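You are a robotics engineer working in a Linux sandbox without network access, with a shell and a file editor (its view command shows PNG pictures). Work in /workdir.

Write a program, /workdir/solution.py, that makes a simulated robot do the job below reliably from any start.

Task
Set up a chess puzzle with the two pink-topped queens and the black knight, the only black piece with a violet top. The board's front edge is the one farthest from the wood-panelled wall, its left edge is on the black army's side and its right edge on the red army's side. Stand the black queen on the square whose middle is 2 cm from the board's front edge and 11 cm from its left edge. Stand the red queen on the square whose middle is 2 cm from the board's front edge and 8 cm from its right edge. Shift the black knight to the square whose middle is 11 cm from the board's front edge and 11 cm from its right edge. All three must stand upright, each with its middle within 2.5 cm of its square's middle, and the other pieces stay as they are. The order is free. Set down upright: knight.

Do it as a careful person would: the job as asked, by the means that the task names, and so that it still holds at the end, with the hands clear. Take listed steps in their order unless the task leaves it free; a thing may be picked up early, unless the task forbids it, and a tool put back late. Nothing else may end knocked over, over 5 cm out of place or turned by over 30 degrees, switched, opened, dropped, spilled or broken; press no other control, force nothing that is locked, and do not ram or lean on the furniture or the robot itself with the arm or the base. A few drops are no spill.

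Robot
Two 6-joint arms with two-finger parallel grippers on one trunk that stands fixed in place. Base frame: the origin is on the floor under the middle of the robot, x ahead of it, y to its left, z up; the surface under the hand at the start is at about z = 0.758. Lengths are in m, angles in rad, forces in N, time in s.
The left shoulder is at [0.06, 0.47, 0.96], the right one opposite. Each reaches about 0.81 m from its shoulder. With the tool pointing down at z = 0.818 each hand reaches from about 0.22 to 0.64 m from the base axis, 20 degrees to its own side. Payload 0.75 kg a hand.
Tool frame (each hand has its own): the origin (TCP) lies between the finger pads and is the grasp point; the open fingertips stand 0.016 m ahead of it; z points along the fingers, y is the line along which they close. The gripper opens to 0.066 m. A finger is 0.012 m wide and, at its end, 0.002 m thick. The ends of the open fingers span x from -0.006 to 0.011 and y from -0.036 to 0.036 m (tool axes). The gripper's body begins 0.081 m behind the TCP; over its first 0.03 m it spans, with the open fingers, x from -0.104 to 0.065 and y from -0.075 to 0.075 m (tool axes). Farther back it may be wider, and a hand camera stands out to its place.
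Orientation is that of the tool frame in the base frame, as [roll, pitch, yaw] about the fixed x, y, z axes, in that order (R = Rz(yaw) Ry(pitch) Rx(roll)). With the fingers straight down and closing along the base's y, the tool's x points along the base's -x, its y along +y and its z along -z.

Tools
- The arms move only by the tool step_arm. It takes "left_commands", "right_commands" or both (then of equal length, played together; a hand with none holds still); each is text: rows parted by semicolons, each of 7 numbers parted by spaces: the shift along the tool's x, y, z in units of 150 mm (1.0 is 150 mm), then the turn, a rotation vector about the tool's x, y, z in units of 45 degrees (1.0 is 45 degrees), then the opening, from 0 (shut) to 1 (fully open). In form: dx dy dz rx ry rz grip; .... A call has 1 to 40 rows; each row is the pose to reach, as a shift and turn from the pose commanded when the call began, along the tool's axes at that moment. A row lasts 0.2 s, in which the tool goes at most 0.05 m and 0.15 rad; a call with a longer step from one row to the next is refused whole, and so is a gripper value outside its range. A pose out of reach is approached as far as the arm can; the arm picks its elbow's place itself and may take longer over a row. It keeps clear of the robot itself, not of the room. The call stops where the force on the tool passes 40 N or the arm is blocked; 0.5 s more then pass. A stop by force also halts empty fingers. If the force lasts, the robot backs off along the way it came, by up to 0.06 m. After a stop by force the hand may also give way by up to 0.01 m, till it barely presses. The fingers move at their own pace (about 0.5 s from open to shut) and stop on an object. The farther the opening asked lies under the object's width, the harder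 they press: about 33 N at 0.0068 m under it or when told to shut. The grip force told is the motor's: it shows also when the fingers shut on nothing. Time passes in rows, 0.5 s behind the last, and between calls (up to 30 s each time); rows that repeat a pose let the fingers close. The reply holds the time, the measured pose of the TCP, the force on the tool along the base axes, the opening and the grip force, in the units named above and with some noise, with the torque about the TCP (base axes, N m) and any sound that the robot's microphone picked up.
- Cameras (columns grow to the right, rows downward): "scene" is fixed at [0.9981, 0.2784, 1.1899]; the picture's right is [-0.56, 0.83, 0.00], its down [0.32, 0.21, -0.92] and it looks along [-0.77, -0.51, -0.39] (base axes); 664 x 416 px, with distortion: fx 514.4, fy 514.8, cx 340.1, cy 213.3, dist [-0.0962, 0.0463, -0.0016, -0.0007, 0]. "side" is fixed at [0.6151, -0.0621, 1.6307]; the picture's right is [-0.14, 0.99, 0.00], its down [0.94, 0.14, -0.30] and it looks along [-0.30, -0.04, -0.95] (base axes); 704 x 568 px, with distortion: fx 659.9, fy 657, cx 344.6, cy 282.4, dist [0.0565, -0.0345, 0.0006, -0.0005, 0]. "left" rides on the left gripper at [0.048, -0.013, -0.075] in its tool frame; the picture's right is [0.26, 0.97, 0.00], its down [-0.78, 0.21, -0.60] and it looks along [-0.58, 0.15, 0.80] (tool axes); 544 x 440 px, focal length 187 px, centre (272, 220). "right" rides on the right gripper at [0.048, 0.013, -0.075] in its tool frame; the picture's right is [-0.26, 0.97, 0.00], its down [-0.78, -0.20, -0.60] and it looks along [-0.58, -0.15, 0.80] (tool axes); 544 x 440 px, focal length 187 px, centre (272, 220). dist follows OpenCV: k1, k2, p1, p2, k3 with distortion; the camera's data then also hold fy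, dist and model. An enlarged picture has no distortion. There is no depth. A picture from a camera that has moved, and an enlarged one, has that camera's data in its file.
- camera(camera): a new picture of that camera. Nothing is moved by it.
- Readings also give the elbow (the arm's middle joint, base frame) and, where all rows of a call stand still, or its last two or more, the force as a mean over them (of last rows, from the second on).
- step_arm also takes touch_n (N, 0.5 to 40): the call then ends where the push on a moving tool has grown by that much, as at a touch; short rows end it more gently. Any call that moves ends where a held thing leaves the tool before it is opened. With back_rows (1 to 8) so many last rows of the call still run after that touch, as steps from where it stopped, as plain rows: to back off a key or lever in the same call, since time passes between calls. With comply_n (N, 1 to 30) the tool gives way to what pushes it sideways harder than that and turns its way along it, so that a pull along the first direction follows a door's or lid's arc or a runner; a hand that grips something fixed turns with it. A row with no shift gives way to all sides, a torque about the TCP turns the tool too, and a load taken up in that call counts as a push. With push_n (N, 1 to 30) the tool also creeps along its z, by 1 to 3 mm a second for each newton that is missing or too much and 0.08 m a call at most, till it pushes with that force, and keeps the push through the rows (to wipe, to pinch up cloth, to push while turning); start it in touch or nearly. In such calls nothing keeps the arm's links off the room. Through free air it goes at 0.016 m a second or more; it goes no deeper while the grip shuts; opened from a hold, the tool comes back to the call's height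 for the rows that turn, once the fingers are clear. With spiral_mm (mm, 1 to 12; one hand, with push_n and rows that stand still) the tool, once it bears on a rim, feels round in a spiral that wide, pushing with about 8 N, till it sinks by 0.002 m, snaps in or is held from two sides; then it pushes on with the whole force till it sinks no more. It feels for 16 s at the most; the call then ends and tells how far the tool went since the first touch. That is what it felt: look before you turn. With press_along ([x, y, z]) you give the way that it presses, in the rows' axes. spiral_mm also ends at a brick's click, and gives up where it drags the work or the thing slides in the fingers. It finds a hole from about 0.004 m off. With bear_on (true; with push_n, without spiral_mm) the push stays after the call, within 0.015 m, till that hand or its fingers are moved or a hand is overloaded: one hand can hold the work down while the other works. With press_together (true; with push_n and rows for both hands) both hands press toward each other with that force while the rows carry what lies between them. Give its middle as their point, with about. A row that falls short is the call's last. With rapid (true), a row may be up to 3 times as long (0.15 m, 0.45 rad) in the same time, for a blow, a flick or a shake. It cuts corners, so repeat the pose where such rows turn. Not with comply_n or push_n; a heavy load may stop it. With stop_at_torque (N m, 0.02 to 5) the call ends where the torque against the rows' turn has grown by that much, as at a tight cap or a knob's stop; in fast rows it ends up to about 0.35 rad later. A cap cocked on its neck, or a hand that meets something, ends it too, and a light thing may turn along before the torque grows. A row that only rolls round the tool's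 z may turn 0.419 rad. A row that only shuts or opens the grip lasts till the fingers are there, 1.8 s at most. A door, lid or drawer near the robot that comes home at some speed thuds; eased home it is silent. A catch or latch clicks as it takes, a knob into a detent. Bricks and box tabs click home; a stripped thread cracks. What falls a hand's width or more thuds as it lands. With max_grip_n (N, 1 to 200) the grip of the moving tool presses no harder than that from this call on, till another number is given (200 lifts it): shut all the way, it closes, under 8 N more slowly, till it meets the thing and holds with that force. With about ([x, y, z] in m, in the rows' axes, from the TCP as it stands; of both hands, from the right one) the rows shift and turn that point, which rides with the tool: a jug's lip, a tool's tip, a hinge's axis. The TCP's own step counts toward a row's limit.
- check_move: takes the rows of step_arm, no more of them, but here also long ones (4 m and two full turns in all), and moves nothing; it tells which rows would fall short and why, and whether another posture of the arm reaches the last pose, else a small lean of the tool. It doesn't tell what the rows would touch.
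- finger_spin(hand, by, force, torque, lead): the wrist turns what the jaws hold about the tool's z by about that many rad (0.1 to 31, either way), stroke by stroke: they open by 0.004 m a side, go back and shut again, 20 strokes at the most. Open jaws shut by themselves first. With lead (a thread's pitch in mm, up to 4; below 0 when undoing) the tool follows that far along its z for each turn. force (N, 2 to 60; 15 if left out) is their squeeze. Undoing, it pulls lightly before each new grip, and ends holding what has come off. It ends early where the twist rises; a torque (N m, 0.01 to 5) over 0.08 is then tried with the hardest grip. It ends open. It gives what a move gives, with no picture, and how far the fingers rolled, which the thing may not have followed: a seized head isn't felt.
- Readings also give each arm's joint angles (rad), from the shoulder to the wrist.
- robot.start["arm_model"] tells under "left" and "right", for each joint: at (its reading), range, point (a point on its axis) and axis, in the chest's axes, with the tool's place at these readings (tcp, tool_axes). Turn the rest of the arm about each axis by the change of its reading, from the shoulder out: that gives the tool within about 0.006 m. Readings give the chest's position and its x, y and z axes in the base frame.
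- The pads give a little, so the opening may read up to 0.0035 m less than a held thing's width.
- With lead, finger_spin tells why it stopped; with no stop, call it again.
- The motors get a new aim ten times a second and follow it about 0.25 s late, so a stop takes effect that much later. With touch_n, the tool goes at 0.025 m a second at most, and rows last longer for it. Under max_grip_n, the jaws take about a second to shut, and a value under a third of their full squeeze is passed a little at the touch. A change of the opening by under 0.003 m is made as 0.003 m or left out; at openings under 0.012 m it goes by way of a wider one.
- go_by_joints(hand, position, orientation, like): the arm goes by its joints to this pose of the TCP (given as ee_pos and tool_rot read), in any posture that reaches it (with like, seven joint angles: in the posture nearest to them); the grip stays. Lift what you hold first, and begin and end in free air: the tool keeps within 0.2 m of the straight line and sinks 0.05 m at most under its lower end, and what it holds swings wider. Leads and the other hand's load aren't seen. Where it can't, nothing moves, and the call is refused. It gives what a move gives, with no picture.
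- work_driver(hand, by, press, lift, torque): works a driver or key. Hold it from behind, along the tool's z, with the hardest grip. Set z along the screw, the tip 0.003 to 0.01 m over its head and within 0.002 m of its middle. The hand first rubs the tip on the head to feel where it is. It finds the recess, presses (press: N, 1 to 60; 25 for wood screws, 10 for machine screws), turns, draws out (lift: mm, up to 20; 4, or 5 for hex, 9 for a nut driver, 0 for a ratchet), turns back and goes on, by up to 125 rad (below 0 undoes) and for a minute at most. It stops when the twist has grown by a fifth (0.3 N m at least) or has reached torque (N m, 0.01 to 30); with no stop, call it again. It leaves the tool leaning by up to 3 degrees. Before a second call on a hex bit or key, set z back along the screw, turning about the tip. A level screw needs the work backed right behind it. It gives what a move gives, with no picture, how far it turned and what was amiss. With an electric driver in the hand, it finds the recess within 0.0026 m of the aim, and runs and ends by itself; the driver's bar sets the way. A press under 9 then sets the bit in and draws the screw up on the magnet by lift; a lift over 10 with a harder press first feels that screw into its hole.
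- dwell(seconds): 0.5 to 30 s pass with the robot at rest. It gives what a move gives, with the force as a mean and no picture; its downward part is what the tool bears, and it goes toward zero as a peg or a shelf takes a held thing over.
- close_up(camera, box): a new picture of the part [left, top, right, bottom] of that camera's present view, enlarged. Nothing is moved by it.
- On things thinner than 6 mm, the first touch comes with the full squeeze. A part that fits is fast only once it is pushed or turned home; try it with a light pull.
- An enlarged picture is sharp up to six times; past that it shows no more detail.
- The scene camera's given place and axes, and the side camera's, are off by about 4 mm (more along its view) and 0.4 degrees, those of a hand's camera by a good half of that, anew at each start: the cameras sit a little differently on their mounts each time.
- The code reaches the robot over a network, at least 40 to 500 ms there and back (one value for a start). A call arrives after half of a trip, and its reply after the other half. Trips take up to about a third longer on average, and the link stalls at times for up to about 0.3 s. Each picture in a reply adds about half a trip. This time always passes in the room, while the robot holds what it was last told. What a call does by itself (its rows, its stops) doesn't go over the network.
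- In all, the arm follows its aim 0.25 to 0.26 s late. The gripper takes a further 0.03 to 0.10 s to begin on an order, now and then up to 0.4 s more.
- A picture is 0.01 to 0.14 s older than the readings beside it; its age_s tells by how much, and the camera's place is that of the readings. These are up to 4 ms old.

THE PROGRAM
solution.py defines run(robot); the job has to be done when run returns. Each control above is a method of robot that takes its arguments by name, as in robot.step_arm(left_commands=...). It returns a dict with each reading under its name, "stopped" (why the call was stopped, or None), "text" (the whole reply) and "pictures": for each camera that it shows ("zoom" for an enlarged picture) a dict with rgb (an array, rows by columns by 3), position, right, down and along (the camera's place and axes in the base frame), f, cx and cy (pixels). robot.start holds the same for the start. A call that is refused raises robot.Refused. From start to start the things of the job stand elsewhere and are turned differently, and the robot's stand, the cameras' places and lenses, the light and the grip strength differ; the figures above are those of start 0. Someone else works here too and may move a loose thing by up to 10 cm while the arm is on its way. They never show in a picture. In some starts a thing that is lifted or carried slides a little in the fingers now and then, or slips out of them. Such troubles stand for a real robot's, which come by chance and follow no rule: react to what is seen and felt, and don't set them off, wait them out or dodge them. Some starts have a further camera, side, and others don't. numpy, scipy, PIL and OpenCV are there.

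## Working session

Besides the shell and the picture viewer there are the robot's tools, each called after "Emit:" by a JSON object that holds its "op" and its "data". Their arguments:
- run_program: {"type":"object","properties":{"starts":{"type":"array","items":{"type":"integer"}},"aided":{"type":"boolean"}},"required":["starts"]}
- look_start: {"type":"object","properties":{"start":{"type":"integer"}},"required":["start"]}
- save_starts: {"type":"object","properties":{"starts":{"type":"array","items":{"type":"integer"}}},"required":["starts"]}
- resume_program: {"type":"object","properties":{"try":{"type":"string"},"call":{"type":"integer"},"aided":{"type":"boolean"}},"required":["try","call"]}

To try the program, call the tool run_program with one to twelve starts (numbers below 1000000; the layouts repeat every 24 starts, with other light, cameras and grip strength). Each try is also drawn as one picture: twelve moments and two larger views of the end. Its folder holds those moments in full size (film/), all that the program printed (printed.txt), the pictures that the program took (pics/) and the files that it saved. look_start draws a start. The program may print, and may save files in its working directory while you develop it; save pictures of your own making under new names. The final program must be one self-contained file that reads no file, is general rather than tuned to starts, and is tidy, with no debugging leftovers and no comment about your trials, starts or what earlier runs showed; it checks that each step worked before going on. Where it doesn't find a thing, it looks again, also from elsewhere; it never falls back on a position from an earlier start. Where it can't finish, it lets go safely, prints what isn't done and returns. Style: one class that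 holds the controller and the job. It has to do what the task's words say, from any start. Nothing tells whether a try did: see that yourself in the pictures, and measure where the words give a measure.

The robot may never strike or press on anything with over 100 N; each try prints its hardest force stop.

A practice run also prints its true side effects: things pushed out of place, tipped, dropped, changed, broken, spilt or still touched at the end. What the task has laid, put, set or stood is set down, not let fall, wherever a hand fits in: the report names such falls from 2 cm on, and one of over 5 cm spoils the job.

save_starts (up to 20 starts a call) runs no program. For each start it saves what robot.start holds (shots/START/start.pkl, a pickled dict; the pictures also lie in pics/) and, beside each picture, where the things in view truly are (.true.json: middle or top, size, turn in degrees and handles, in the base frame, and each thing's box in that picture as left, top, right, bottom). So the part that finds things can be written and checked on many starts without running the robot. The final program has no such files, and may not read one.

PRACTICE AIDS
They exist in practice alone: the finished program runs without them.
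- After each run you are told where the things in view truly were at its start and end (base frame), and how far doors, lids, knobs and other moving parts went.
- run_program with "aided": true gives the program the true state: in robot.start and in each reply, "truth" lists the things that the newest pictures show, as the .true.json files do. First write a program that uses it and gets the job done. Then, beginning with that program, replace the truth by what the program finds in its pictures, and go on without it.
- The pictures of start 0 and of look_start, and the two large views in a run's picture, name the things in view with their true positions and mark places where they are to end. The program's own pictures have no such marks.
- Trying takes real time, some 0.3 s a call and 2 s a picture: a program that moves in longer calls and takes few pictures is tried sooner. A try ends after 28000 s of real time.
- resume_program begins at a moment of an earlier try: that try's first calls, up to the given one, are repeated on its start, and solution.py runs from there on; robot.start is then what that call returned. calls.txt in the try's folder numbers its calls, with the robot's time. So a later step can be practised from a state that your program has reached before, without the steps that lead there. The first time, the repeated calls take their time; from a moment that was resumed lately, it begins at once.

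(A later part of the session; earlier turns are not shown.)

```bash
cd /workdir && cat src/c_cam.py
```

```text
    # ------------------------------------------------------------------ cameras

    @staticmethod
    def make_view(picture, name):
        """A picture without distortion, with its camera's pose as told."""
        focus = np.array([picture["f"], picture.get("fy", picture["f"])], float)
        centre = np.array([picture["cx"], picture["cy"]]) - 0.5
        rgb = np.ascontiguousarray(picture["rgb"], np.uint8)
        if picture.get("dist") is not None:
            matrix = np.array([[focus[0], 0, centre[0]], [0, focus[1], centre[1]], [0, 0, 1]])
            rgb = cv2.undistort(rgb, matrix, np.array(picture["dist"], float))
        rgb = rgb.astype(np.float32)
        axes = np.array([picture["right"], picture["down"], picture["along"]]).T
        return SimpleNamespace(
            name=name, rgb=rgb, hsv=cv2.cvtColor(cv2.GaussianBlur(rgb, (0, 0), 0.6) / 256, cv2.COLOR_RGB2HSV),
            size=np.array(rgb.shape[1::-1]), focus=focus, centre=centre,
            p=np.array(picture["position"], float), R=turn(turn_vector(axes)))

    def camera_pose(self, name):
        if name in self.fixed:
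            return self.fixed[name].p, self.fixed[name].R
        p, R = self.true_pose()
        return p + R @ self.arm.mount[0], R @ self.arm.mount[1]

    def look(self, name=None):
        """A new picture with its camera's true pose; by default from the working hand."""
        name = name or self.arm.side
        view = self.make_view(self.robot.camera(camera=name)["pictures"][name], name)
        (view.p, view.R), view.gap = self.camera_pose(name), self.arm.gap
        return view

    def look_closely(self, point, radius, name=None):
        """An enlarged picture of what lies round a point, or None if that is out of view."""
        name = name or self.arm.side
        picture = self.robot.start["pictures"][name]
        p, R = self.camera_pose(name)
        local = (point - p) @ R
        if local[2] < 0.02:
            return None
        flat = local[:2] / local[2]
        bulge = 1 + picture["dist"][0] * min(flat @ flat, 1) if picture.get("dist") is not None else 1
        middle = flat * bulge * picture["f"] + [picture["cx"], picture["cy"]]
        size = np.array(np.shape(picture["rgb"])[1::-1])
        if (middle < 0).any() or (middle > size).any():
            return None
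        half = size * np.clip(picture["f"] * radius * np.sqrt(1 + flat @ flat) / local[2] / size[1], 1 / 12, 0.45)
        middle = np.clip(middle, half, size - half)
        box = np.r_[middle - half, middle + half].round().astype(int).tolist()
        view = self.make_view(self.robot.close_up(camera=name, box=box)["pictures"]["zoom"], name)
        view.p, view.R, view.gap = p, R, self.arm.gap
        return view

    def covered(self, view, pieces):
        """A mask of the pixels that these pieces and the camera's own fingers hide."""
        bodies = [self.prism(piece, 0.0015) for piece in pieces]
        if view.name in self.arms:
            finger = np.array([[x, y, z] for z, xs, ys in ((0.017, (-0.003, 0.009), (-0.001, 0.004)),
                                                           (-0.04, (-0.024, 0.021), (0.005, 0.028)))
                               for x in xs for y in ys]) + [0, view.gap / 2, 0]
            seat, axes = self.arms[view.name].mount
            bodies += [view.p + (finger * [1, side, 1] - seat) @ axes @ view.R.T for side in (-1, 1)]
        mask = np.zeros(view.rgb.shape[:2], np.uint8)
        for corners in bodies:
            ahead = corners[(corners - view.p) @ view.R[:, 2] > 0.004]
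            if len(ahead) > 2:
                pixels = np.clip(project(view, ahead), -2e4, 2e4).round().astype(np.int32)
                cv2.fillConvexPoly(mask, cv2.convexHull(pixels), 1)
        return mask

    def calibrate_mount(self, views):
        """Find how the camera sits on the hand from the open fingers' outline; tell whether that worked."""
        arm = self.arm
        lines = FINGER_OUTLINE + [0, arm.gap / 2, 0]
        lines = np.concatenate([lines, lines[:, ::-1] * [1, -1, 1]])
        along = np.repeat(lines[:, 1] - lines[:, 0], 12, 0)
        points = np.repeat(lines[:, 0], 12, 0) + along * np.tile(np.linspace(0.12, 0.88, 12), 6)[:, None]
        camera = SimpleNamespace(p=arm.mount[0], R=arm.mount[1], focus=views[0].focus, centre=views[0].centre)
        normal = unit((project(camera, points + 0.01 * along) - project(camera, points))[:, ::-1] * [1, -1])
        # The fingers stay put while the background changes, so only they are dark in every picture.
        bright = np.max([view.rgb.mean(2) for view in views], 0)

        def contrast(image, pixels):
            return sample(image, pixels + 2 * normal) - sample(image, pixels - 2 * normal)

        steps = np.arange(-0.010, 0.0101, 0.001)
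        shifts = np.stack(np.meshgrid(steps, steps, steps), -1).reshape(-1, 3)
        shift = shifts[contrast(np.minimum(bright, 130), project(camera, points - shifts[:, None])).sum(1).argmax()]
        for reach in (4.0, 3.0):
            pixels = project(camera, points - shift)
            profiles = sample(bright, pixels[:, None] + normal[:, None] * np.linspace(-reach, reach, 31)[:, None])
            edge = pixels + normal * reach * steepest_rise(profiles)[:, None]
            good = contrast(bright, edge) > 35
            fit = least_squares(lambda s: np.r_[((project(camera, points - s) - edge) * normal).sum(1) * good, 50 * s],
                                shift, loss="cauchy", f_scale=0.5, x_scale=0.001)
            shift = fit.x
        good &= np.abs(fit.fun[:-3]) < 1
        if (good.reshape(2, -1).mean(1) < 0.55).any():
            return False
        arm.mount = (arm.mount[0] + shift, arm.mount[1])
        arm.offsets[6:9] -= shift
        return True

    # ------------------------------------------------------------------ the board

    @staticmethod
    def board_pattern():
        """The squares' middles, which are light, and points on the light ones' edges with inward normals."""
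        squares, light, edges, normals = [], [], [], []
        for rank in range(8):
            half = -1 if rank < 4 else 1
            pitch, shift = FILES_OF_HALF[half]
            for file in range(8):
                middle = np.array([(rank - 3.5) * SQUARE + half * HALF_SEAM, (file - 3.5) * pitch + shift, 0])
                squares.append(middle)
                light.append((rank + file) % 2 == 0)
                for inward in np.array([[1, 0, 0], [-1, 0, 0], [0, 1, 0], [0, -1, 0]]):
                    if light[-1] and not (rank in (3, 4) and inward[0] == half):
                        for part in (-0.3, -0.1, 0.1, 0.3):
                            edges.append(middle + (part * np.cross(UP, inward) - inward / 2) * [SQUARE, pitch, 0])
                            normals.append(inward)
        return np.array(squares), np.array(light), np.array(edges), np.array(normals, float)

    def from_board(self, points):
        return self.board[0] + np.asarray(points) @ self.board[1].T

    def to_board(self, points):
        return (points - self.board[0]) @ self.board[1]

    @staticmethod
    def shades(rgb):
        """1 for the colour of a light square, -1 for that of a red one, else 0."""
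        r, g, b = np.moveaxis(rgb, -1, 0)
        light = (g > 0.78 * r) & (g < 1.2 * r) & (b > 0.52 * r) & (b < 1.15 * r) & (r > 75)
        red = (g < 0.66 * r) & (g > 0.2 * r) & (b > 0.6 * g) & (b < 0.7 * r) & (r > 45)
        return light.astype(np.float32) - red

    @staticmethod
    def feet(view, z):
        """For each speck that has the colour of a top, where its piece would stand at the height z."""
        feet = [np.zeros((0, 3))]
        for kind in KINDS.values():
            _, _, boxes, middles = cv2.connectedComponentsWithStats(cv2.inRange(view.hsv, kind.low, kind.high))
            tops = on_level(view, middles[1:], z + kind.height)
            width = boxes[1:, 2:4].max(1) * ((tops - view.p) @ view.R[:, 2]) / view.focus[0]
            feet.append(tops[(width > 0.009) & (width < 0.035) & (boxes[1:, 4] > 2)] - kind.height * UP)
        return np.vstack(feet)

    def crowd(self, view, z):
        """The middle of the densest crowd of pieces at the height z, or None."""
        feet = self.feet(view, z)
        near = np.linalg.norm(feet[:, None] - feet, axis=-1) < 2.2 * BOARD_HALF
        if near.sum(1).max(initial=0) < 8:
            return None
        return np.percentile(feet[near[near.sum(1).argmax()]], [10, 90], axis=0).mean(0)

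    def match_board(self, view, levels):
        """The board's rough pose in a view, but for half a turn, or None."""
        cell = 0.004
        grid = lattice(*[np.arange(-62, 63) * cell] * 2)
        bins = np.arange(-62.5, 63) * cell
        templates = []
        for yaw in np.radians(np.arange(0, 180, 3)):
            index = np.floor((grid[20:-20, 20:-20] @ turn(yaw * UP))[..., :2] / (SQUARE + HALF_SEAM / 4))
            inside = (np.abs(index + 0.5) < 4).all(-1)
            chequer, home_ranks = 1 - 2 * (index.sum(-1) % 2), np.abs(index[..., 0] + 0.5) > 2
            templates.append((yaw, (inside[..., None] * np.dstack([chequer, 10 + 20 * home_ranks])).astype(np.float32)))
        shades, best = self.shades(view.rgb), (0, None)
        for z in levels:
            middle = self.crowd(view, z)
            if middle is None:
                continue
            pieces = np.histogram2d(*(self.feet(view, z) - middle).T[1::-1], [bins, bins])[0]
            plan = np.dstack([sample(shades, project(view, middle + grid)), pieces]).astype(np.float32)
            for yaw, template in templates:
                _, score, _, (column, row) = cv2.minMaxLoc(cv2.matchTemplate(plan, template, cv2.TM_CCORR))
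                if score > best[0]:
                    best = (score, (middle + grid[row + 42, column + 42], turn(yaw * UP)))
        return best[1]

    @staticmethod
    def displaced(view, pivot, change):
        """The view with its camera shifted by change[:3] and turned about the pivot by change[3:]."""
        rotation = turn(change[3:])
        pose = {"p": pivot + change[:3] + rotation @ (view.p - pivot), "R": rotation @ view.R}
        return SimpleNamespace(**{**vars(view), **pose})

    def rough_registration(self, view, pivot, cov):
        """Among likely displacements of the camera, the one that best matches squares and tops."""
        quarters = np.array([[x, y, 0] for x in (-0.007, 0.007) for y in (-0.007, 0.007)])
        marks = [(self.shades(view.rgb), self.from_board((self.squares[:, None] + quarters).reshape(-1, 3)),
                  np.repeat(2.0 * self.light - 1, 4))]
        for kind in KINDS.values():
            tops = [piece.p for piece in self.pieces if piece.kind is kind]
            if tops:
                marks.append((cv2.inRange(view.hsv, kind.low, kind.high), np.array(tops), 3 / 255))
        best, root = np.zeros(6), np.linalg.cholesky(cov)
        for spread in (1.3, 0.5, 0.2):
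            changes = best + spread * self.random.normal(size=(3000, 6)) @ root.T
            changes[0] = best
            rotations = Rotation.from_rotvec(changes[:, 3:]).as_matrix()
            score = -0.3 * (np.linalg.solve(root, changes.T) ** 2).sum(0)
            for image, points, weight in marks:
                moved = pivot + (points - pivot - changes[:, None, :3]) @ rotations
                score += (sample(image, project(view, moved)) * weight).sum(1)
            best = changes[score.argmax()]
        return best

    def register(self, view, pivot, cov, search=True):
        """Fit the camera to the squares' edges: its displacement and that one's covariance, or None."""
        points, inward = self.from_board(self.edges), self.edge_normals @ self.board[1].T
        prior = np.linalg.inv(np.linalg.cholesky(cov))
        change = self.rough_registration(view, pivot, cov) if search else np.zeros(6)
        for reach in (0.011, 0.008, 0.005, 0.003, 0.003):
            camera = self.displaced(view, pivot, change)
            across = points[:, None] + inward[:, None] * np.linspace(-reach, reach, 41)[:, None]
            where = steepest_rise(sample(view.rgb, project(camera, across))[..., 1])
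            found = points + inward * reach * where[:, None]
            edge, inner, outer = (project(camera, found + inward * side) for side in (0, 0.004, -0.0025))
            in_sight = sample(1 - self.covered(camera, self.pieces), edge) > 0
            good = (in_sight & (np.abs(where) < 0.9) & (self.shades(sample(view.rgb, inner)) > 0)
                    & (self.shades(sample(view.rgb, outer)) < 0))
            if good.sum() < 25:
                return None
            normal = unit((project(camera, found + 0.001 * np.cross(inward, UP)) - edge)[good, ::-1] * [1, -1])

            def miss(trial):
                return ((project(self.displaced(view, pivot, trial), points[good]) - edge[good]) * normal).sum(1)

            for _ in range(4):
                now = miss(change)
                slope = np.array([(miss(change + step) - now) / 1e-5 for step in 1e-5 * np.eye(6)]).T
                scale = max(0.7, 2 * np.median(np.abs(now)))
                weight = 1 / np.hypot(scale, now)
                rows = np.vstack([slope * weight[:, None], prior])
                change = change - np.linalg.lstsq(rows, np.r_[now * weight, prior @ change], rcond=None)[0]
        if (np.abs(miss(change)) < 1).sum() < max(25, 0.3 * in_sight.sum()) or np.linalg.norm(prior @ change) > 8:
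            return None
        return change, np.linalg.inv(rows.T @ rows)

    def register_hand(self):
        """Take a picture from the hand and, if it shows the board, learn the readings' error from it."""
        arm, view = self.arm, self.look()
        arm.offset_cov[12:, 12:] += np.diag([0.0004 ** 2] * 3 + [0.0012 ** 2] * 3)
        model = self.error_model(arm.q)[2]
        cov = model @ arm.offset_cov @ model.T + np.diag([0.0002 ** 2] * 3 + [0.001 ** 2] * 3)
        fit = self.register(view, self.true_pose()[0], cov, search=not arm.calibrated)
        view.registered = fit is not None
        if fit:
            gain = arm.offset_cov @ model.T @ np.linalg.inv(cov)
            arm.offsets += gain @ fit[0]
            arm.offset_cov -= gain @ (cov - fit[1]) @ gain.T
            view.p, view.R = self.camera_pose(arm.side)
        return view

    def board_from(self, view):
        """Take the board's pose from this view alone; tell whether it was found."""
        slant = 0.01 if view.name in self.fixed else 0.06
        cov = np.diag([0.02 ** 2] * 3 + [slant ** 2] * 2 + [0.05 ** 2])
        levels, seen = WORK_LEVELS, view
        for _ in range(2):
            self.board = self.match_board(seen, levels)
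            fit = self.board and self.register(seen, self.board[0], cov, False)
            if not fit:
                self.board = None
                return False
            levels, seen = self.board[0][2:], self.displaced(seen, self.board[0], fit[0])
        back = view.R @ seen.R.T
        self.board = (view.p + back @ (self.board[0] - seen.p), turn(bearing(back @ self.board[1][:, 0]) * UP))
        return True

    def board_seen_by(self, name):
        middle = self.crowd(self.look(name), WORK_LEVELS.mean())
        view = None if middle is None else self.look_closely(middle, 0.18, name)
        return view is not None and self.board_from(view)

    def find_board(self):
        """Find the board with a fixed camera, or else with the hand's, sweeping the table."""
        if any(self.board_seen_by(name) for name in sorted(self.fixed)):
            return
        for heading in (0.45, 0.0, 0.9):
            p = self.arm.shoulder + [0.46 * np.cos(heading), 0.46 * np.sin(heading), 0.06]
            self.move((p, tool_axes(heading, 0.3)))
            if self.board_seen_by(self.arm.side):
                self.arm.offset_cov[12:, 12:] += np.diag([0.02 ** 2] * 3 + [0, 0, 0.05 ** 2])
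                return
        raise RuntimeError("the board was not found")

    def register_fixed(self):
        """Correct the fixed cameras' poses by the board; gives their enlarged pictures of it."""
        views = []
        for name, camera in self.fixed.items():
            view = self.look_closely(self.board[0], 0.15, name)
            fit = view and self.register(view, self.board[0], np.diag([0.008 ** 2] * 3 + [0.008 ** 2] * 3))
            if fit:
                views.append(self.displaced(view, self.board[0], fit[0]))
                camera.p, camera.R = views[-1].p, views[-1].R
        return views

    @staticmethod
    def wooden(view, points):
        r, _, b = np.moveaxis(sample(view.rgb, project(view, points)), -1, 0)
        return (r > 90) & (r > 1.08 * b) | (r > 240)

    def measure_table(self, views):
        """Find the front edge of the dark mat that the board lies on, and bare spots of table before it."""
        ys = -BOARD_HALF - np.arange(0.0, 0.3, 0.002)
        lines = self.from_board(lattice(np.linspace(-0.12, 0.12, 13), ys).swapaxes(0, 1) - MAT_DEPTH * UP)
        found = []
        for view in views:
            wood = self.wooden(view, lines)
            mat = ~wood & (sample(1 - self.covered(view, self.pieces), project(view, lines)) > 0)
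            for line_wood, line_mat in zip(wood, mat):
                found += [ys[i] for i in range(6, len(ys) - 8) if line_mat[i - 6:i].all() and line_wood[i:i + 8].all()]
        if len(found) < 5:
            raise RuntimeError("the edge of the mat was not found")
        self.mat_front = np.median(found)
        spots = self.from_board(lattice(np.arange(-0.09, 0.19, 0.03), [self.mat_front - 0.05])[0] - TABLE_DEPTH * UP)
        bare = np.any([self.wooden(view, spots[:, None] + disc(0.036, 0.006)) for view in views], 0)
        self.spare_spots = list(spots[bare.mean(1) > 0.85])

    def surfaces(self, points):
        """For board, mat and table: how far each point lies outside it, and its height."""
        local = self.to_board(points)
        beyond = np.abs(local[..., :2]) - BOARD_HALF
        board = np.linalg.norm(np.maximum(beyond, 0), axis=-1) + np.minimum(beyond.max(-1), 0)
        outside = np.stack([board, self.mat_front - local[..., 1], -np.ones_like(board)], -1)
        return outside, self.board[0][2] - np.array([0, MAT_DEPTH, TABLE_DEPTH])

    def level(self, points):
        """The height of the surface under each point."""
        outside, heights = self.surfaces(points)
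        return np.where(outside <= 0, heights, 0).max(-1)

    def grounded(self, points):
        return points * [1, 1, 0] + self.level(points)[..., None] * UP
```

```bash
cd /workdir && cat src/d_pieces.py; cat dev/mk.sh dev/stage.py dev/rec.sh dev/sum.sh
```

```text
    # ------------------------------------------------------------------ seeing the pieces

    @staticmethod
    def prism(piece, margin=0.0):
        """The corners of a piece: those of its top, then those of its foot."""
        kind = piece.kind
        angles = np.arange(kind.corners) * 2 * np.pi / kind.corners
        ring = (kind.radius + margin) * np.stack([np.cos(angles), np.sin(angles), 0 * angles], -1)
        return piece.p + np.vstack([ring + margin * UP, ring - kind.height * UP]) @ piece.R.T

    @staticmethod
    def middle(piece):
        return piece.p - piece.kind.height / 2 * piece.R[:, 2]

    @staticmethod
    def blobs(view, kind, shaded=False):
        """The outlines of the patches that have the colour of this kind's top, if need be also in deep shade."""
        mask = cv2.inRange(view.hsv, kind.low, kind.high)
        if shaded:
            mask |= cv2.inRange(view.hsv, (kind.low[0], max(0.4, kind.low[1]), 0.11), kind.high)
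        mask = cv2.morphologyEx(mask, cv2.MORPH_OPEN, cv2.getStructuringElement(cv2.MORPH_CROSS, (3, 3)))
        outlines = cv2.findContours(mask, cv2.RETR_EXTERNAL, cv2.CHAIN_APPROX_NONE)[0]
        return [outline[:, 0].astype(float) for outline in outlines if cv2.contourArea(outline) >= 10]

    @staticmethod
    def sharpen(view, outline):
        """Points of a patch's outline, moved onto the edge where its colour ends."""
        normal = unit((np.roll(outline, 2, 0) - np.roll(outline, -2, 0))[:, ::-1] * [1, -1])
        keep = slice(None, None, 1 + len(outline) // 120)
        outline, normal = outline[keep], normal[keep]
        colours = sample(view.rgb, outline[:, None] + normal[:, None] * np.linspace(-2, 3, 21)[:, None])
        profiles = (colours * unit(colours[:, -1] - colours[:, 0])[:, None]).sum(-1)
        return outline + normal * (0.5 + 2.5 * steepest_rise(profiles))[:, None]

    def standing_in(self, view, kind):
        """The pieces of a kind whose whole tops show in this view as they would on a standing piece."""
        found = []
        area = kind.corners / 2 * kind.radius ** 2 * np.sin(2 * np.pi / kind.corners)
        for outline in self.blobs(view, kind):
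            if (outline < 2).any() or (outline > view.size - 3).any():
                continue
            edge, fits = self.sharpen(view, outline), []
            for z in self.surfaces(self.board[0])[1]:
                flat = on_level(view, edge, z + kind.height)
                moments = cv2.moments((1000 * (flat - flat[0])[:, :2]).astype(np.float32))
                size = moments["m00"] / 1e6 / area
                if not 0.72 < size < 1.3:
                    continue
                top = flat[0] + np.array([moments["m10"], moments["m01"], 0]) / moments["m00"] / 1000
                spokes = (flat - top) @ [1, 1j, 0]
                if abs(self.level(top) - z) < 0.001 and np.percentile(np.abs(spokes), 95) < 1.25 * kind.radius:
                    bulges = np.abs(spokes) - np.abs(spokes).mean()
                    spin = np.angle(bulges @ np.exp(1j * kind.corners * np.angle(spokes)))
                    sight = view.p - top
                    weight = (sight[2] / (sight @ sight)) ** 2 * view.focus[0] / (0.01 + np.log(size) ** 2)
                    fits.append(SimpleNamespace(kind=kind, p=top, R=turn(spin / kind.corners * UP),
                                                weight=weight, size=size, view=view))
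            if fits:
                found.append(min(fits, key=lambda fit: abs(np.log(fit.size))))
        return found

    @staticmethod
    def explained(sighting, pieces, play):
        """Whether a sighting's ray passes a known top; a partly hidden top looks like a whole one farther off."""
        ray = unit(sighting.p - sighting.view.p)
        return any(piece.kind is sighting.kind and np.linalg.norm(np.cross(piece.p - sighting.p, ray)) < play
                   for piece in pieces)

    def standing(self, views, kind):
        """The standing pieces of a kind, merged over the views; the best seen come first."""
        groups, pieces = [], []
        for sighting in sorted((s for view in views for s in self.standing_in(view, kind)), key=lambda s: -s.weight):
            group = next((g for g in groups if np.linalg.norm(g[0].p - sighting.p) < 0.014), None)
            if group:
                group.append(sighting)
            else:
                groups.append([sighting])
        for group in sorted(groups, key=len, reverse=True):
            if not all(self.explained(sighting, pieces, 0.009) for sighting in group):
                top = np.average([s.p for s in group], 0, [s.weight for s in group])
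                pieces.append(SimpleNamespace(kind=kind, p=top, R=group[0].R, views=[s.view for s in group]))
        return pieces

    def redness(self, piece):
        """How red a standing piece's body is, or None if it doesn't show.

        The glossy sides mirror the ground when seen from above, so steep views are left out.
        """
        values = []
        for view in piece.views:
            sight = view.p - piece.p
            if unit(sight)[2] > 0.8:
                continue
            toward = unit(sight * [1, 1, 0])
            points = np.array([piece.p + 0.009 * turn(angle * UP) @ toward - depth * UP
                               for angle in (-0.6, -0.3, 0, 0.3, 0.6) for depth in (0.006, 0.009, 0.012, 0.016)])
            nearer = [other for other in self.pieces if (other.p - piece.p) @ toward > 0.012]
            pixels = project(view, points)
            r, g, _ = sample(view.rgb, pixels)[sample(1 - self.covered(view, nearer), pixels) > 0].T
            values += list((r - g) / (r + g + 40))
        return np.median(values) if len(values) >= 5 else None

    def fit_top(self, piece, view, play, slant):
        """Fit a piece's pose to its top's outline in an enlarged view; tell whether that worked.

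        play is how far the top may lie from where it is thought to be along each base axis,
        slant how far the piece may be tilted from that.
        """
        kind = piece.kind
        outlines = [o for o in self.blobs(view, kind, shaded=True) if len(o) > 40] if view else []
        if not outlines:
            return False
        expected = project(view, piece.p)
        outline = min(outlines, key=lambda o: np.linalg.norm(o.mean(0) - expected) / len(o))
        edge = self.sharpen(view, outline)
        edge = edge[((edge > 3) & (edge < view.size - 4)).all(1)]
        if len(edge) < 25:
            return False
        sight, sector = rays(view, edge), 2 * np.pi / kind.corners

        def pose(x):
            return piece.p + x[:3], piece.R @ turn([x[3], x[4], 0]) @ turn(x[5] * UP)

        def miss(x):
            p, R = pose(x)
            eye, ray = (view.p - p) @ R, sight @ R
            spokes = (eye - ray * eye[2] / ray[:, 2:]) @ [1, 1j, 0]
            off = np.abs(spokes) * np.cos(np.angle(spokes) % sector - sector / 2) - kind.radius * np.cos(sector / 2)
            return off / 0.0002

        def cost(x):
            off = miss(x)
            return np.r_[np.sign(off) * np.sqrt(np.log1p(off ** 2) * 60 / len(off)), x[:3] / play, x[3:5] / slant]

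        ray, play = unit(sight.mean(0)), np.asarray(play, float)
        depth = (ray / play ** 2) @ (piece.p - view.p) / ((ray / play ** 2) @ ray)
        fit = min((least_squares(cost, np.r_[view.p + depth * ray - piece.p, 0, 0, spin], max_nfev=40,
                                 x_scale=[0.001] * 3 + [0.05] * 3) for spin in (0, sector / 3, -sector / 3)),
                  key=lambda result: result.cost)
        if np.mean(np.abs(miss(fit.x)) < 2) < 0.6 or np.abs(fit.fun[-5:]).max() > 4:
            return False
        piece.p, piece.R = pose(fit.x)
        return True

    def in_sight(self, view, piece, points):
        """Which points of a piece lie in a view, clear of the fingers and of the other pieces."""
        others = [other for other in self.pieces if other is not piece]
        return sample(1 - self.covered(view, others), project(view, points)) > 0

    def top_evidence(self, piece, views):
        """Above zero if the views show a piece's top where it is thought to be, below if they should but don't."""
        low, high = piece.kind.low, piece.kind.high
        points, evidence = piece.p + disc(0.007, 0.002) @ piece.R.T, 0.0
        for view in views:
            # Lit from the ground, a lying piece's top is darker and warmer.
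            mask = cv2.inRange(view.hsv, (low[0], 0.3, 0.11), (high[0] + 12, high[1] + 0.04, 1))
            coloured = sample(mask | cv2.inRange(view.hsv, low, high), project(view, points)) / 255
            facing = unit(view.p - piece.p) @ piece.R[:, 2]
            evidence += max(0, facing - 0.15) * np.mean((coloured - 0.3) * self.in_sight(view, piece, points))
        return evidence

    def map_pieces(self, views):
        """Map the standing pieces; one that few views show counts only if the others don't speak against it."""
        self.pieces = [piece for kind in KINDS.values() for piece in self.standing(views, kind)]
        self.pieces = [piece for piece in self.pieces if len(piece.views) > 2 or self.top_evidence(piece, views) >= 0]

    def side_views(self, point):
        """Yields pictures that show a point from the side: the fixed cameras' first, then the hand's."""
        for name in self.fixed:
            view = self.look_closely(point, 0.05, name)
            if view:
                yield view
        for swing in (0.0, 0.6, -0.6):
            yield self.glance(point, 0.2, swing)

    def name_pieces(self):
        """Pick out the pieces that the task names, looking from the side at those whose colour didn't show."""
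        self.named = {}
        for piece in self.pieces:
            if not any(name.endswith(piece.kind.name) and name not in self.named for name in GOALS):
                continue
            further = self.side_views(piece.p)
            while (redness := self.redness(piece)) is None and (view := next(further, None)):
                if any(np.linalg.norm(seen.p - piece.p) < 0.014 for seen in self.standing_in(view, piece.kind)):
                    piece.views.append(view)
            if redness is not None:
                self.named.setdefault(f"{'red' if redness > REDNESS else 'black'} {piece.kind.name}", piece)

    def view_from(self, target, distance, swing):
        self.arm.opening = FULL_GAP
        self.travel(*self.raised(*self.viewpoint(target, distance, swing)))
        return self.register_hand()

    def glance(self, target, distance, swing):
        """A flat view of a target from this far, swung off the arm's direction."""
        nearer = turn(swing * UP) @ unit((self.arm.shoulder - target) * [1, 1, 0])
        return self.view_from(target + distance * nearer, 0.1, 0.0)

    def tour(self):
        """Look at the work from one place after another; yields all the pictures so far, by their places."""
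        views = {}
        for x, y, distance, swing in VIEWPOINTS:
            views[x, y] = self.view_from(self.from_board([x, y, 0]), distance, swing)
            yield views

    def orient_board(self):
        """Turn the board's frame so that its x points to the red army."""
        views = self.register_fixed()
        for swing in (0.0, 0.6, -0.6, None):
            self.map_pieces(views)
            rated = [(self.to_board(piece.p)[0], self.redness(piece)) for piece in self.pieces]
            sides = [[redness for x, redness in rated if redness is not None and side * x > 0] for side in (-1, 1)]
            if min(map(len, sides)) >= 4 and abs(np.median(sides[0]) - np.median(sides[1])) > 0.1:
                break
            if swing is None:
                raise RuntimeError("the armies were not told apart")
            view = self.glance(self.board[0], 0.2, swing)
            views += [view] * view.registered
        if np.median(sides[0]) > np.median(sides[1]):
            self.board = (self.from_board([0, FILES_OF_HALF[-1][1], 0]), self.board[1] @ turn(np.pi * UP))

    def calibrate_hand(self):
        """Learn the hand's true pose and its camera's mount from pictures at varied poses; gives these."""
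        for views in self.tour():
            pictures = list(views.values())
            if len(views) >= SHORT_TOUR and sum(v.registered for v in pictures) >= 4 and self.calibrate_mount(pictures):
                self.arm.calibrated = True
                return {place: view for place, view in views.items() if view.registered}
        raise RuntimeError("the hand's camera could not be calibrated on the board")

    def fixed_views(self):
        """Enlarged pictures of the board and of the table before it from the fixed cameras."""
        views = {(name, y): self.look_closely(self.from_board([0, y, 0]), 0.15, name)
                 for name in self.fixed for y in (0, -0.24)}
        return {place: view for place, view in views.items() if view}

    def survey(self):
        """Find the board, calibrate the cameras and map the pieces."""
        self.find_board()
        self.orient_board()
        self.register_fixed()
        views = self.fixed_views()
        from_hand = self.calibrate_hand()
        self.measure_table(from_hand.values())
        views.update(from_hand)
        self.map_pieces(views.values())
        self.name_pieces()
        self.first_survey = SimpleNamespace(views=views, pieces=[copy(piece) for piece in self.pieces])

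    def changes(self, views, points):
        """How unlike the first survey's pictures these are at each point, from 0 to 1."""
        total, count = np.zeros((2, *points.shape[:-1]))
        for place in views.keys() & self.first_survey.views.keys():
            pair = ((views[place], self.pieces), (self.first_survey.views[place], self.first_survey.pieces))
            now, before = (np.log(sample(view.rgb, project(view, points)) + 12) for view, _ in pair)
            seen = np.all([sample(1 - self.covered(view, pieces), project(view, points)) for view, pieces in pair], 0)
            if seen.any():
                difference = now - before - np.median((now - before)[seen], 0)
                total += seen * np.clip(np.abs(difference).max(-1) / 0.3 - 0.5, 0, 1)
                count += seen
        return total / (count + 0.5)

    def lying(self, kind, middle, yaw):
        """A piece that lies on a side with its top toward the yaw; an end may rest on higher ground."""
        ends = self.grounded(middle + np.outer([0.5, -0.5], kind.height * turn(yaw * UP)[:, 0]))
        ends[:, 2] = np.maximum(ends[:, 2], self.level(middle)) + LYING_HEIGHT
        axis = unit(ends[0] - ends[1])
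        across = unit(np.cross(UP, axis))
        return SimpleNamespace(kind=kind, p=ends.mean(0) + kind.height / 2 * axis,
                               R=np.c_[np.cross(across, axis), across, axis] @ turn(np.pi / kind.corners * UP))

    def silhouette(self, piece, view):
        """Points on the visible part of a piece's outline in a view, and their outward normals."""
        corners = self.prism(piece)
        ring = corners[cv2.convexHull(project(view, corners).astype(np.float32), returnPoints=False)[:, 0]]
        ring = np.vstack([ring, ring[:1]])
        marks = np.r_[0, np.cumsum(np.linalg.norm(np.diff(project(view, ring), axis=0), axis=1))]
        points = np.array([np.interp(np.arange(40) / 40 * marks[-1], marks, axis) for axis in ring.T]).T
        normals = unit(np.cross(np.roll(points, -1, 0) - np.roll(points, 1, 0), points - view.p))
        seen = self.in_sight(view, piece, points)
        return points[seen], normals[seen]

    def fit_lying(self, piece, views, play):
        """Shift and turn a lying piece till its outline stands out darkest; tell how well it does, up to 1."""
        middle, scale = self.middle(piece), np.array([1, 1, 30])
        outlines = [(view, np.log(view.rgb[..., 1] + 8), *self.silhouette(piece, view)) for view in views]
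        outlines = [outline for outline in outlines if len(outline[2])]
        best = np.zeros(3)
        for spread in play * np.array([1, 0.4, 0.2, 0.1]):
            changes = best + self.random.normal(size=(400, 3)) * spread * scale
            changes[0] = best
            middles = middle + changes[:, None] * [1, 1, 0]
            rotations = Rotation.from_rotvec(-changes[:, 2:] * UP).as_matrix()
            score = -((changes / (play * scale)) ** 2).sum(1)
            for view, image, points, normals in outlines:
                inner, outer = (sample(image, project(view, middles + (points + side * normals - middle) @ rotations))
                                for side in np.array([-1, 1]) * (0.0006 + spread / 2))
                score += np.clip(2 * (outer - inner), -0.5, 1).sum(1)
            best = changes[score.argmax()]
        rotation = turn(best[2] * UP)
        piece.p, piece.R = middle + best * [1, 1, 0] + rotation @ (piece.p - middle), rotation @ piece.R
        return score.max() / (10 + sum(len(outline[2]) for outline in outlines))

    def find_fallen(self, kind, views):
        """A lying piece where the pictures have changed in a patch of its shape, or None."""
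        cell = 0.002
        ground = self.grounded(self.from_board(lattice(np.arange(-0.25, 0.3, cell), np.arange(-0.42, 0.18, cell))))
        changed = self.changes(views, ground + LYING_HEIGHT * UP).astype(np.float32)
        patch, best = lattice(*[np.arange(-18, 19) * cell] * 2), (0.7, None)
        for yaw in np.radians(np.arange(0, 180, 15)):
            beyond = (np.abs(patch @ turn(yaw * UP))[..., :2] - [kind.height / 2, kind.radius]).max(-1)
            inside = np.clip(0.5 - beyond / cell, 0, 1)
            rim = np.clip(3 - beyond / cell, 0, 1) - inside
            template = (inside / inside.sum() - 0.7 * rim / rim.sum()).astype(np.float32)
            _, score, _, (column, row) = cv2.minMaxLoc(cv2.filter2D(changed, -1, template))
            piece = self.lying(kind, ground[row, column], yaw + bearing(self.board[1][:, 0]))
            score += self.fit_lying(piece, views.values(), 0.005)
            if score > best[0]:
                best = (score, piece)
        if not best[1]:
            return None
        both_ways = [self.lying(kind, self.middle(best[1]), bearing(side * best[1].R[:, 2])) for side in (1, -1)]
        return max(both_ways, key=lambda piece: self.top_evidence(piece, views.values()))

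    def survey_again(self):
        """Map the pieces anew, looking from further places while one of the three is missing."""
        self.park()
        views = self.fixed_views()
        for from_hand in self.tour():
            views.update(from_hand)
            if len(from_hand) in (SHORT_TOUR, len(VIEWPOINTS)):
                self.map_pieces(views.values())
                self.name_pieces()
                if self.named.keys() >= GOALS.keys():
                    return
        for name in GOALS.keys() - self.named.keys():
            fallen = self.find_fallen(KINDS[name.split()[1]], views)
            if fallen:
                self.pieces.append(fallen)
                self.named[name] = fallen

    def watch(self):
        """Take a picture from the hand; a piece that has newly turned up near it is added to the map."""
        view = self.register_hand()
        for kind in KINDS.values():
            for seen in self.standing_in(view, kind):
                if np.linalg.norm(seen.p - view.p) < 0.25 and not self.explained(seen, self.pieces, 0.014):
                    self.pieces.append(seen)
        return view
#!/bin/bash
# usage: mk.sh side|noside WHAT WHO [PART] [SEED]
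cd /workdir; (echo "WHAT = '$2'.split(','); WHO = '$3'.split(','); PART = (${4:-0,1}); SEED = ${5:-0}"; cat dev/stage.py) > /tmp/extra.py; ./build.sh $1 /tmp/extra.py
import copy as _copy
class Staged(ChessPuzzle):
    """Practice only: the robot itself moves, drops or tips a piece, then the job goes on unaware."""
    pending = None
    def survey(self):
        super().survey()
        self.rng = rng = np.random.default_rng(SEED + int(abs(sum(self.robot.start['pictures']['scene']['position'])) * 1e6))
        self.what = WHAT[rng.integers(len(WHAT))]; self.who = WHO[rng.integers(len(WHO))]
        _log('STAGE', self.what, self.who); print('STAGE', self.what, self.who)
        piece = self.named[self.who]
        if self.what in ('moved', 'far'):
            old = piece.p.copy(), piece.R.copy()
            fresh = _copy.deepcopy(self.arms['left'])
            if self.what == 'far':
                self.change_hands('left'); self.calibrate_hand()
            for _ in range(40):
                d = turn(rng.uniform(0, 6.3) * UP)[:, 0] * rng.uniform(0.02, 0.1)
                if self.what == 'far': d = turn(rng.uniform(-0.6, 0.6) * UP) @ unit((piece.p - self.arms['right'].shoulder) * [1, 1, 0]) * 0.1
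                spot = self.free_spot(piece, piece.p + d, 0.015)
                if abs(spot[2] - self.level(piece.p)) > 0.005 and rng.random() < 0.7: continue
                plan = min(self.shifts(piece, [spot]), key=lambda p: p.cost, default=None)
                if plan and plan.cost < 12: break
            print('  to', (self.to_board(spot) * 1000).round(), 'from', (self.to_board(piece.p) * 1000).round())
            self.travel(plan.take[0] + HOVER * UP, plan.take[1]); self.pick(piece, plan); self.carry(self.landing(plan)); self.set_down(spot); self.release()
            piece.p, piece.R = old
            self.park()
            if self.what == 'far':
                a = self.arm; a.mount, a.offsets, a.offset_cov, a.calibrated = fresh.mount, fresh.offsets, fresh.offset_cov, False
                self.arm = self.arms['right']
            _log('STAGED')
        else: self.pending = piece
    def carry(self, end):
        if self.held.piece is not self.pending: return super().carry(end)
        self.pending = None; rng = self.rng
        route = self.route(end); k = max(1, int(rng.uniform(*PART) * len(route)))
        self.move(*route[:k], step=0.012)
        p, R = self.true_pose(); print('  at', (self.to_board(p) * 1000).round(), k, len(route))
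        held, self.held = self.held, None
        if self.what == 'tip':
            for _ in range(50):
                R2 = turn(turn(rng.uniform(0, 6.3) * UP)[:, 0] * 0.6) @ R
                if self.reachable(p + 0.01 * UP, R2) and self.room(self.hand_spheres(p + 0.01 * UP, R2, 0.03), self.obstacles(held.piece)) > 0.003: break
            self.move((p + 0.01 * UP, R2))
            self.set_opening(0.03); self.rise(0.02)
        else:
            self.arm.opening = 0.024
            self.move(*route[k - 1:k + 3], step=0.012)
        self.held = held; self.arm.opening = 0.0
        _log('STAGED')
        self.set_opening(0.0)
        self.measure_held()
        return super().carry(end)
JOB = Staged
ROUNDS = 6
#!/bin/bash
for r in "$@"; do echo == $r $(grep -A2 " survey " $r/log.txt | tail -1 | grep -o "err.*"); sed -n '/STAGED/,$p' $r/log.txt | grep -E "RAISED|STOP|SOUND|find_fallen| plan | advance |Error|set_opening" | grep -v "set_opening  gap [35]" | cut -c1-150 | head -${N:-24}; done
#!/bin/bash
# summary of odd things in runs
for d in "$@"; do echo "== $d: $(grep map_pieces $d/log.txt | awk '{printf "%s ",$4}') | $(grep measure_held $d/log.txt | grep -v RAISED | tr -d '[]' | awk '{printf "%s,%s ",$3,$5}' | cut -c1-170)"; grep -E "RAISED|STOP|SOUND|False|Error" $d/log.txt | cut -c1-200 | head -12; done
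```

```bash
cd /workdir && cat dev/ed.py dev/t6.py dev/replay.py src/z_debug.py; ls runs | tail -12; N=40 dev/rec.sh runs/018*start12*
```

```text
import re
def sub(path, old, new):
    path='/workdir/src/'+path; s=open(path).read(); assert s.count(old)==1,(path,old,s.count(old)); open(path,'w').write(s.replace(old,new))
def method(path,name,new):
    path='/workdir/src/'+path; s=open(path).read()
    m=re.search(r'(    @staticmethod\n)?    def %s\(.*?(?=\n    (def |@|# ---)|\n\ndef |\Z)'%name,s,re.S); assert m,name
    tail=s[m.end():]
    if not new.strip(): open(path,'w').write(s[:m.start()]+tail.lstrip('\n')); return
    open(path,'w').write(s[:m.start()]+new.strip('\n')+'\n'+tail)
from replay import *
import time
np.set_printoptions(precision=0,suppress=True)
old=module('010_start42'); j0=play(old,'010_start42',26); m=module()
j=m.ChessPuzzle(Fake('010_start42')); j.__dict__.update(j0.__dict__)
views={id(v):v for p in j.pieces for v in p.views if v.name=='right'}.values()
for v in views: v.gap=0.066
j.measure_table(views); print(len(j.spare_spots),j.mat_front)
def ps(P): return '%s hd %.0f lean %.0f str %.0f w %s'%(P[0]*1000,np.degrees(m.heading_of(P[1])),np.degrees(np.arctan2(-P[1][2,0],-P[1][2,2])),j.stretch(*P)*1000,np.degrees(j.wrist_angles(*P)))
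def pp(n):
    t=time.time(); r=j.plan(n); print('  ',r and (r.upright,round(r.cost,1).item(),round(r.gap*1000),ps(r.take),ps(r.put)),'%.1fs'%(time.time()-t)); return r
if __name__=='__main__':
  for n in m.GOALS: pp(n)
  q=j.named['black queen']
  for xy in ((0,-0.26),(-0.02,-0.16),(0,-0.03)):
    for yaw in range(0,360,60):
        a=m.turn(np.radians(yaw)*m.UP)[:,0]; c=j.grounded(j.from_board([*xy,0]))+0.009*m.UP; x=np.cross(m.UP,-a)
        q.p=c-0.023*a; q.R=np.c_[x,np.cross(-a,x),-a]; print(xy,yaw,end=''); pp('black queen')
import sys, types; sys.path.insert(0,'/workdir/dev')
from common import *
class End(Exception): pass
class Fake:
    class Refused(Exception): pass
    def __init__(s,run,upto=None):
        s.start,s.C=calls(run); s.n=0; s.upto=upto or len(s.C); s.truth=s.start.get('truth',[])
    def __getattr__(s,name):
        def call(**k):
            if s.n>=s.upto or s.C[s.n][0]!=name: raise End((s.n,name))
            r=s.C[s.n][2]; s.n+=1; s.truth=r.get('truth',[]); s.last=r
            return dict(r,pictures={n:dict(p,rgb=cv2.imdecode(p['rgb'],1)) for n,p in r['pictures'].items()})
        return call
def module(run=None):
    src=open(f'/workdir/runs/{run}/solution.py' if run else '/workdir/dev/core.py').read().split('# ---- development wrapper')[0]
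    m=types.ModuleType('m'); exec(compile(src,'core' if run else '/workdir/dev/core.py','exec'),m.__dict__); return m
def play(m,run,upto=None,cls=None):
    j=(cls or m.ChessPuzzle)(Fake(run,upto))
    try: j.run()
    except End as e: j.ended=e.args[0]
    return j


# ---- development wrapper
import pickle as _pk, time as _tm, traceback as _tb
np.set_printoptions(precision=1, suppress=True, linewidth=200)
_F = None
def _log(*a): print(*a, file=_F, flush=True)
class _Rec:
    def __init__(s, robot):
        s._r = robot; s.start = robot.start; s.Refused = robot.Refused; s.calls = []; s.truth = robot.start.get('truth', []); s.t = 0
        if NOSIDE: s.start['pictures'].pop('side', None)
    def __getattr__(s, name):
        def call(**k):
            r = getattr(s._r, name)(**k); s.truth = r.get('truth', []); s.t = r.get('t', s.t)
            small = dict(r, pictures={n: dict(p, rgb=cv2.imencode('.png', p['rgb'])[1]) for n, p in r['pictures'].items()})
            s.calls.append((name, k, small))
            if r.get('stopped'): _log('   STOP', len(s.calls), r['stopped'])
            for l in r['text'].split('\n'):
                if 'sound' in l or 'heard' in l: _log('   SOUND', l)
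            return r
        return call
def _tr(s, piece):
    m = s.middle(piece); c = [t for t in s.robot.truth if t['name'] == 'chess ' + piece.kind.name]
    out = 'mid %s tilt %.1f' % (m * 1000, np.degrees(np.arccos(min(1, piece.R[2, 2]))))
    if c:
        t = min(c, key=lambda t: np.linalg.norm(t['centre'] - m)); out += ' | err %s true tilt %s' % ((m - t['centre']) * 1000, t['tilt'])
    return out
def _pose(s, P):
    p, R = P; return '%s hd %.0f lean %.0f str %.0f' % (p * 1000, np.degrees(bearing(R[:, 1])) - 90, np.degrees(np.arctan2(-R[2, 0], -R[2, 2])), s.stretch(p, R) * 1000)
def _plan(s, a, r): return r and 'take %s put %s cost %.1f gap %.0f' % (_pose(s, r.take), _pose(s, r.put), r.cost, r.gap * 1000)
_SHOW = dict(
    move=lambda s, a, r: '%s err %s gap %.1f' % (_pose(s, a[-1]), (s.true_pose()[0] - a[-1][0]) * 1000, s.arm.gap * 1000),
    register=lambda s, a, r: r and '%s %s %s' % (a[0].name, r[0][:3] * 1000, np.degrees(r[0][3:])),
    fit_top=lambda s, a, r: '%s %s' % (r, _tr(s, a[0])),
    measure_held=lambda s, a, r: s.held and '%s axis %s' % (s.held.p * 1000, s.held.R[:, 2] * 100),
    set_opening=lambda s, a, r: 'gap %.1f' % (s.arm.gap * 1000),
    calibrate_mount=lambda s, a, r: '%s %s' % (r, s.arm.mount[0] * 1000),
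    plan=_plan, find_fallen=lambda s, a, r: r and "%s axis %s" % (_tr(s, r), r.R[:, 2] * 100), watch=lambda s, a, r: len(s.pieces),
    route=lambda s, a, r: r and 'n %d z %s' % (len(r), np.array([p[2] for p, _ in r[::4]]) * 1000),
    survey=lambda s, a, r: 'board %s yaw %.1f mat %.0f n %d off %s ' % (s.board[0] * 1000, np.degrees(bearing(s.board[1][:, 0])), s.mat_front * 1000, len(s.pieces), s.arm.offsets * 1000) + ''.join('\n     %s %s' % (n, _tr(s, p)) for n, p in s.named.items()),
    map_pieces=lambda s, a, r: 'n %d ' % len(s.pieces) + ' '.join('%s:%s/%d' % (p.kind.name[0], s.redness(p) and '%.2f' % s.redness(p), len(p.views)) for p in s.pieces if p.kind.name in ('queen', 'knight')),
    set_down=lambda s, a, r: "", advance=lambda s, a, r: a[0], let_go=lambda s, a, r: '', board_from=lambda s, a, r: '%s %s' % (a[0].name, r),
    locate=lambda s, a, r: '%s %s' % (a[0], _tr(s, s.named[a[0]])),
    fit_lying=lambda s, a, r: '%.2f %s' % (r, _tr(s, a[0])) if a[2] < 0.003 else None,
)
def _wrap(name, show):
    f = getattr(ChessPuzzle, name, None)
    if f is None: return
    def g(s, *a, **k):
        t = _tm.process_time()
        try: r = f(s, *a, **k)
        except RuntimeError as e:
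            _log(len(s.robot.calls), name, 'RAISED', e); raise
        dt = _tm.process_time() - t
        try: text = show(s, a, r)
        except Exception as e: text = 'LOGFAIL %r' % e
        if name == 'fit_lying' and text is None: return r
        _log(len(s.robot.calls), name, ' '.join(x for x in k if k[x] is True or k[x] is np.True_), text, '(%.1fs)' % dt if dt > 1 else ''); return r
    setattr(ChessPuzzle, name, g)
for _n, _s in _SHOW.items(): _wrap(_n, _s)
def run(robot):
    global _F
    _F = open('log.txt', 'w'); rec = _Rec(robot); job = JOB(rec)
    try: job.run()
    except Exception as e:
        _log(_tb.format_exc()[-900:]); print('CRASH', repr(e))
        for c in rec.start['pictures']: rec.camera(camera=c)
    finally: _pk.dump((rec.start, rec.calls), open('calls.pkl', 'wb'))
JOB = ChessPuzzle
016_start10
016_start11
016_start12
016_start13
017_start10
017_start11
017_start12
017_start13
018_start12
018_start14
018_start15
018_start16
== runs/018_start12 err [-7.4 -9.7 2.8] true tilt 0
73 set_opening RAISED the piece slipped out of the fingers
73 advance RAISED the piece slipped out of the fingers
102 find_fallen  mid [558.1 -68.8 769.6] tilt 90.0 | err [-7.9 -8.8  2.6] true tilt 90 axis [ 85.6 -51.7   0. ] (1.1s)
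102 plan  None 
103 plan  None 
103 plan  None 
103 advance RAISED no grip fits the black queen
133 find_fallen  mid [558.1 -68.9 769.6] tilt 90.0 | err [-7.9 -8.9  2.6] true tilt 90 axis [ 85.6 -51.8   0. ] (1.1s)
133 plan  None 
134 plan  None 
134 plan  None 
134 advance RAISED no grip fits the black queen
164 find_fallen  mid [558.2 -68.9 769.6] tilt 90.0 | err [-7.8 -8.9  2.6] true tilt 90 axis [ 85.9 -51.3   0. ] (1.2s)
164 plan  take [ 380.4 -113.   780.1] hd 60 lean -0 str 488 put [ 531.6 -178.4  818.1] hd 54 lean -0 str 566 cost 0.1 gap 36 (3.0s)
167 plan  take [ 379.8 -112.5  780.7] hd 60 lean -0 str 489 put [ 531.6 -178.4  818.1] hd 54 lean -0 str 566 cost 0.1 gap 36 (3.0s)
176 set_opening  gap 17.1 
196 advance  red queen (7.6s)
196 plan  None 
197 plan  None 
197 plan  None 
197 advance RAISED no grip fits the black queen
227 find_fallen  mid [558.  -69.2 769.6] tilt 90.0 | err [-8.  -9.2  2.6] true tilt 90 axis [ 85.1 -52.5   0. ] (1.1s)
227 plan  None 
228 plan  None 
228 plan  None 
228 advance RAISED no grip fits the black queen
258 find_fallen  mid [558.2 -68.8 769.6] tilt 90.0 | err [-7.8 -8.8  2.6] true tilt 90 axis [ 85.8 -51.3   0. ] (1.1s)
258 plan  None 
259 plan  None 
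259 plan  None 
259 advance RAISED no grip fits the black queen
289 find_fallen  mid [558.  -69.  769.6] tilt 90.0 | err [-8.  -9.   2.6] true tilt 90 axis [ 85.  -52.7   0. ] (1.1s)
```

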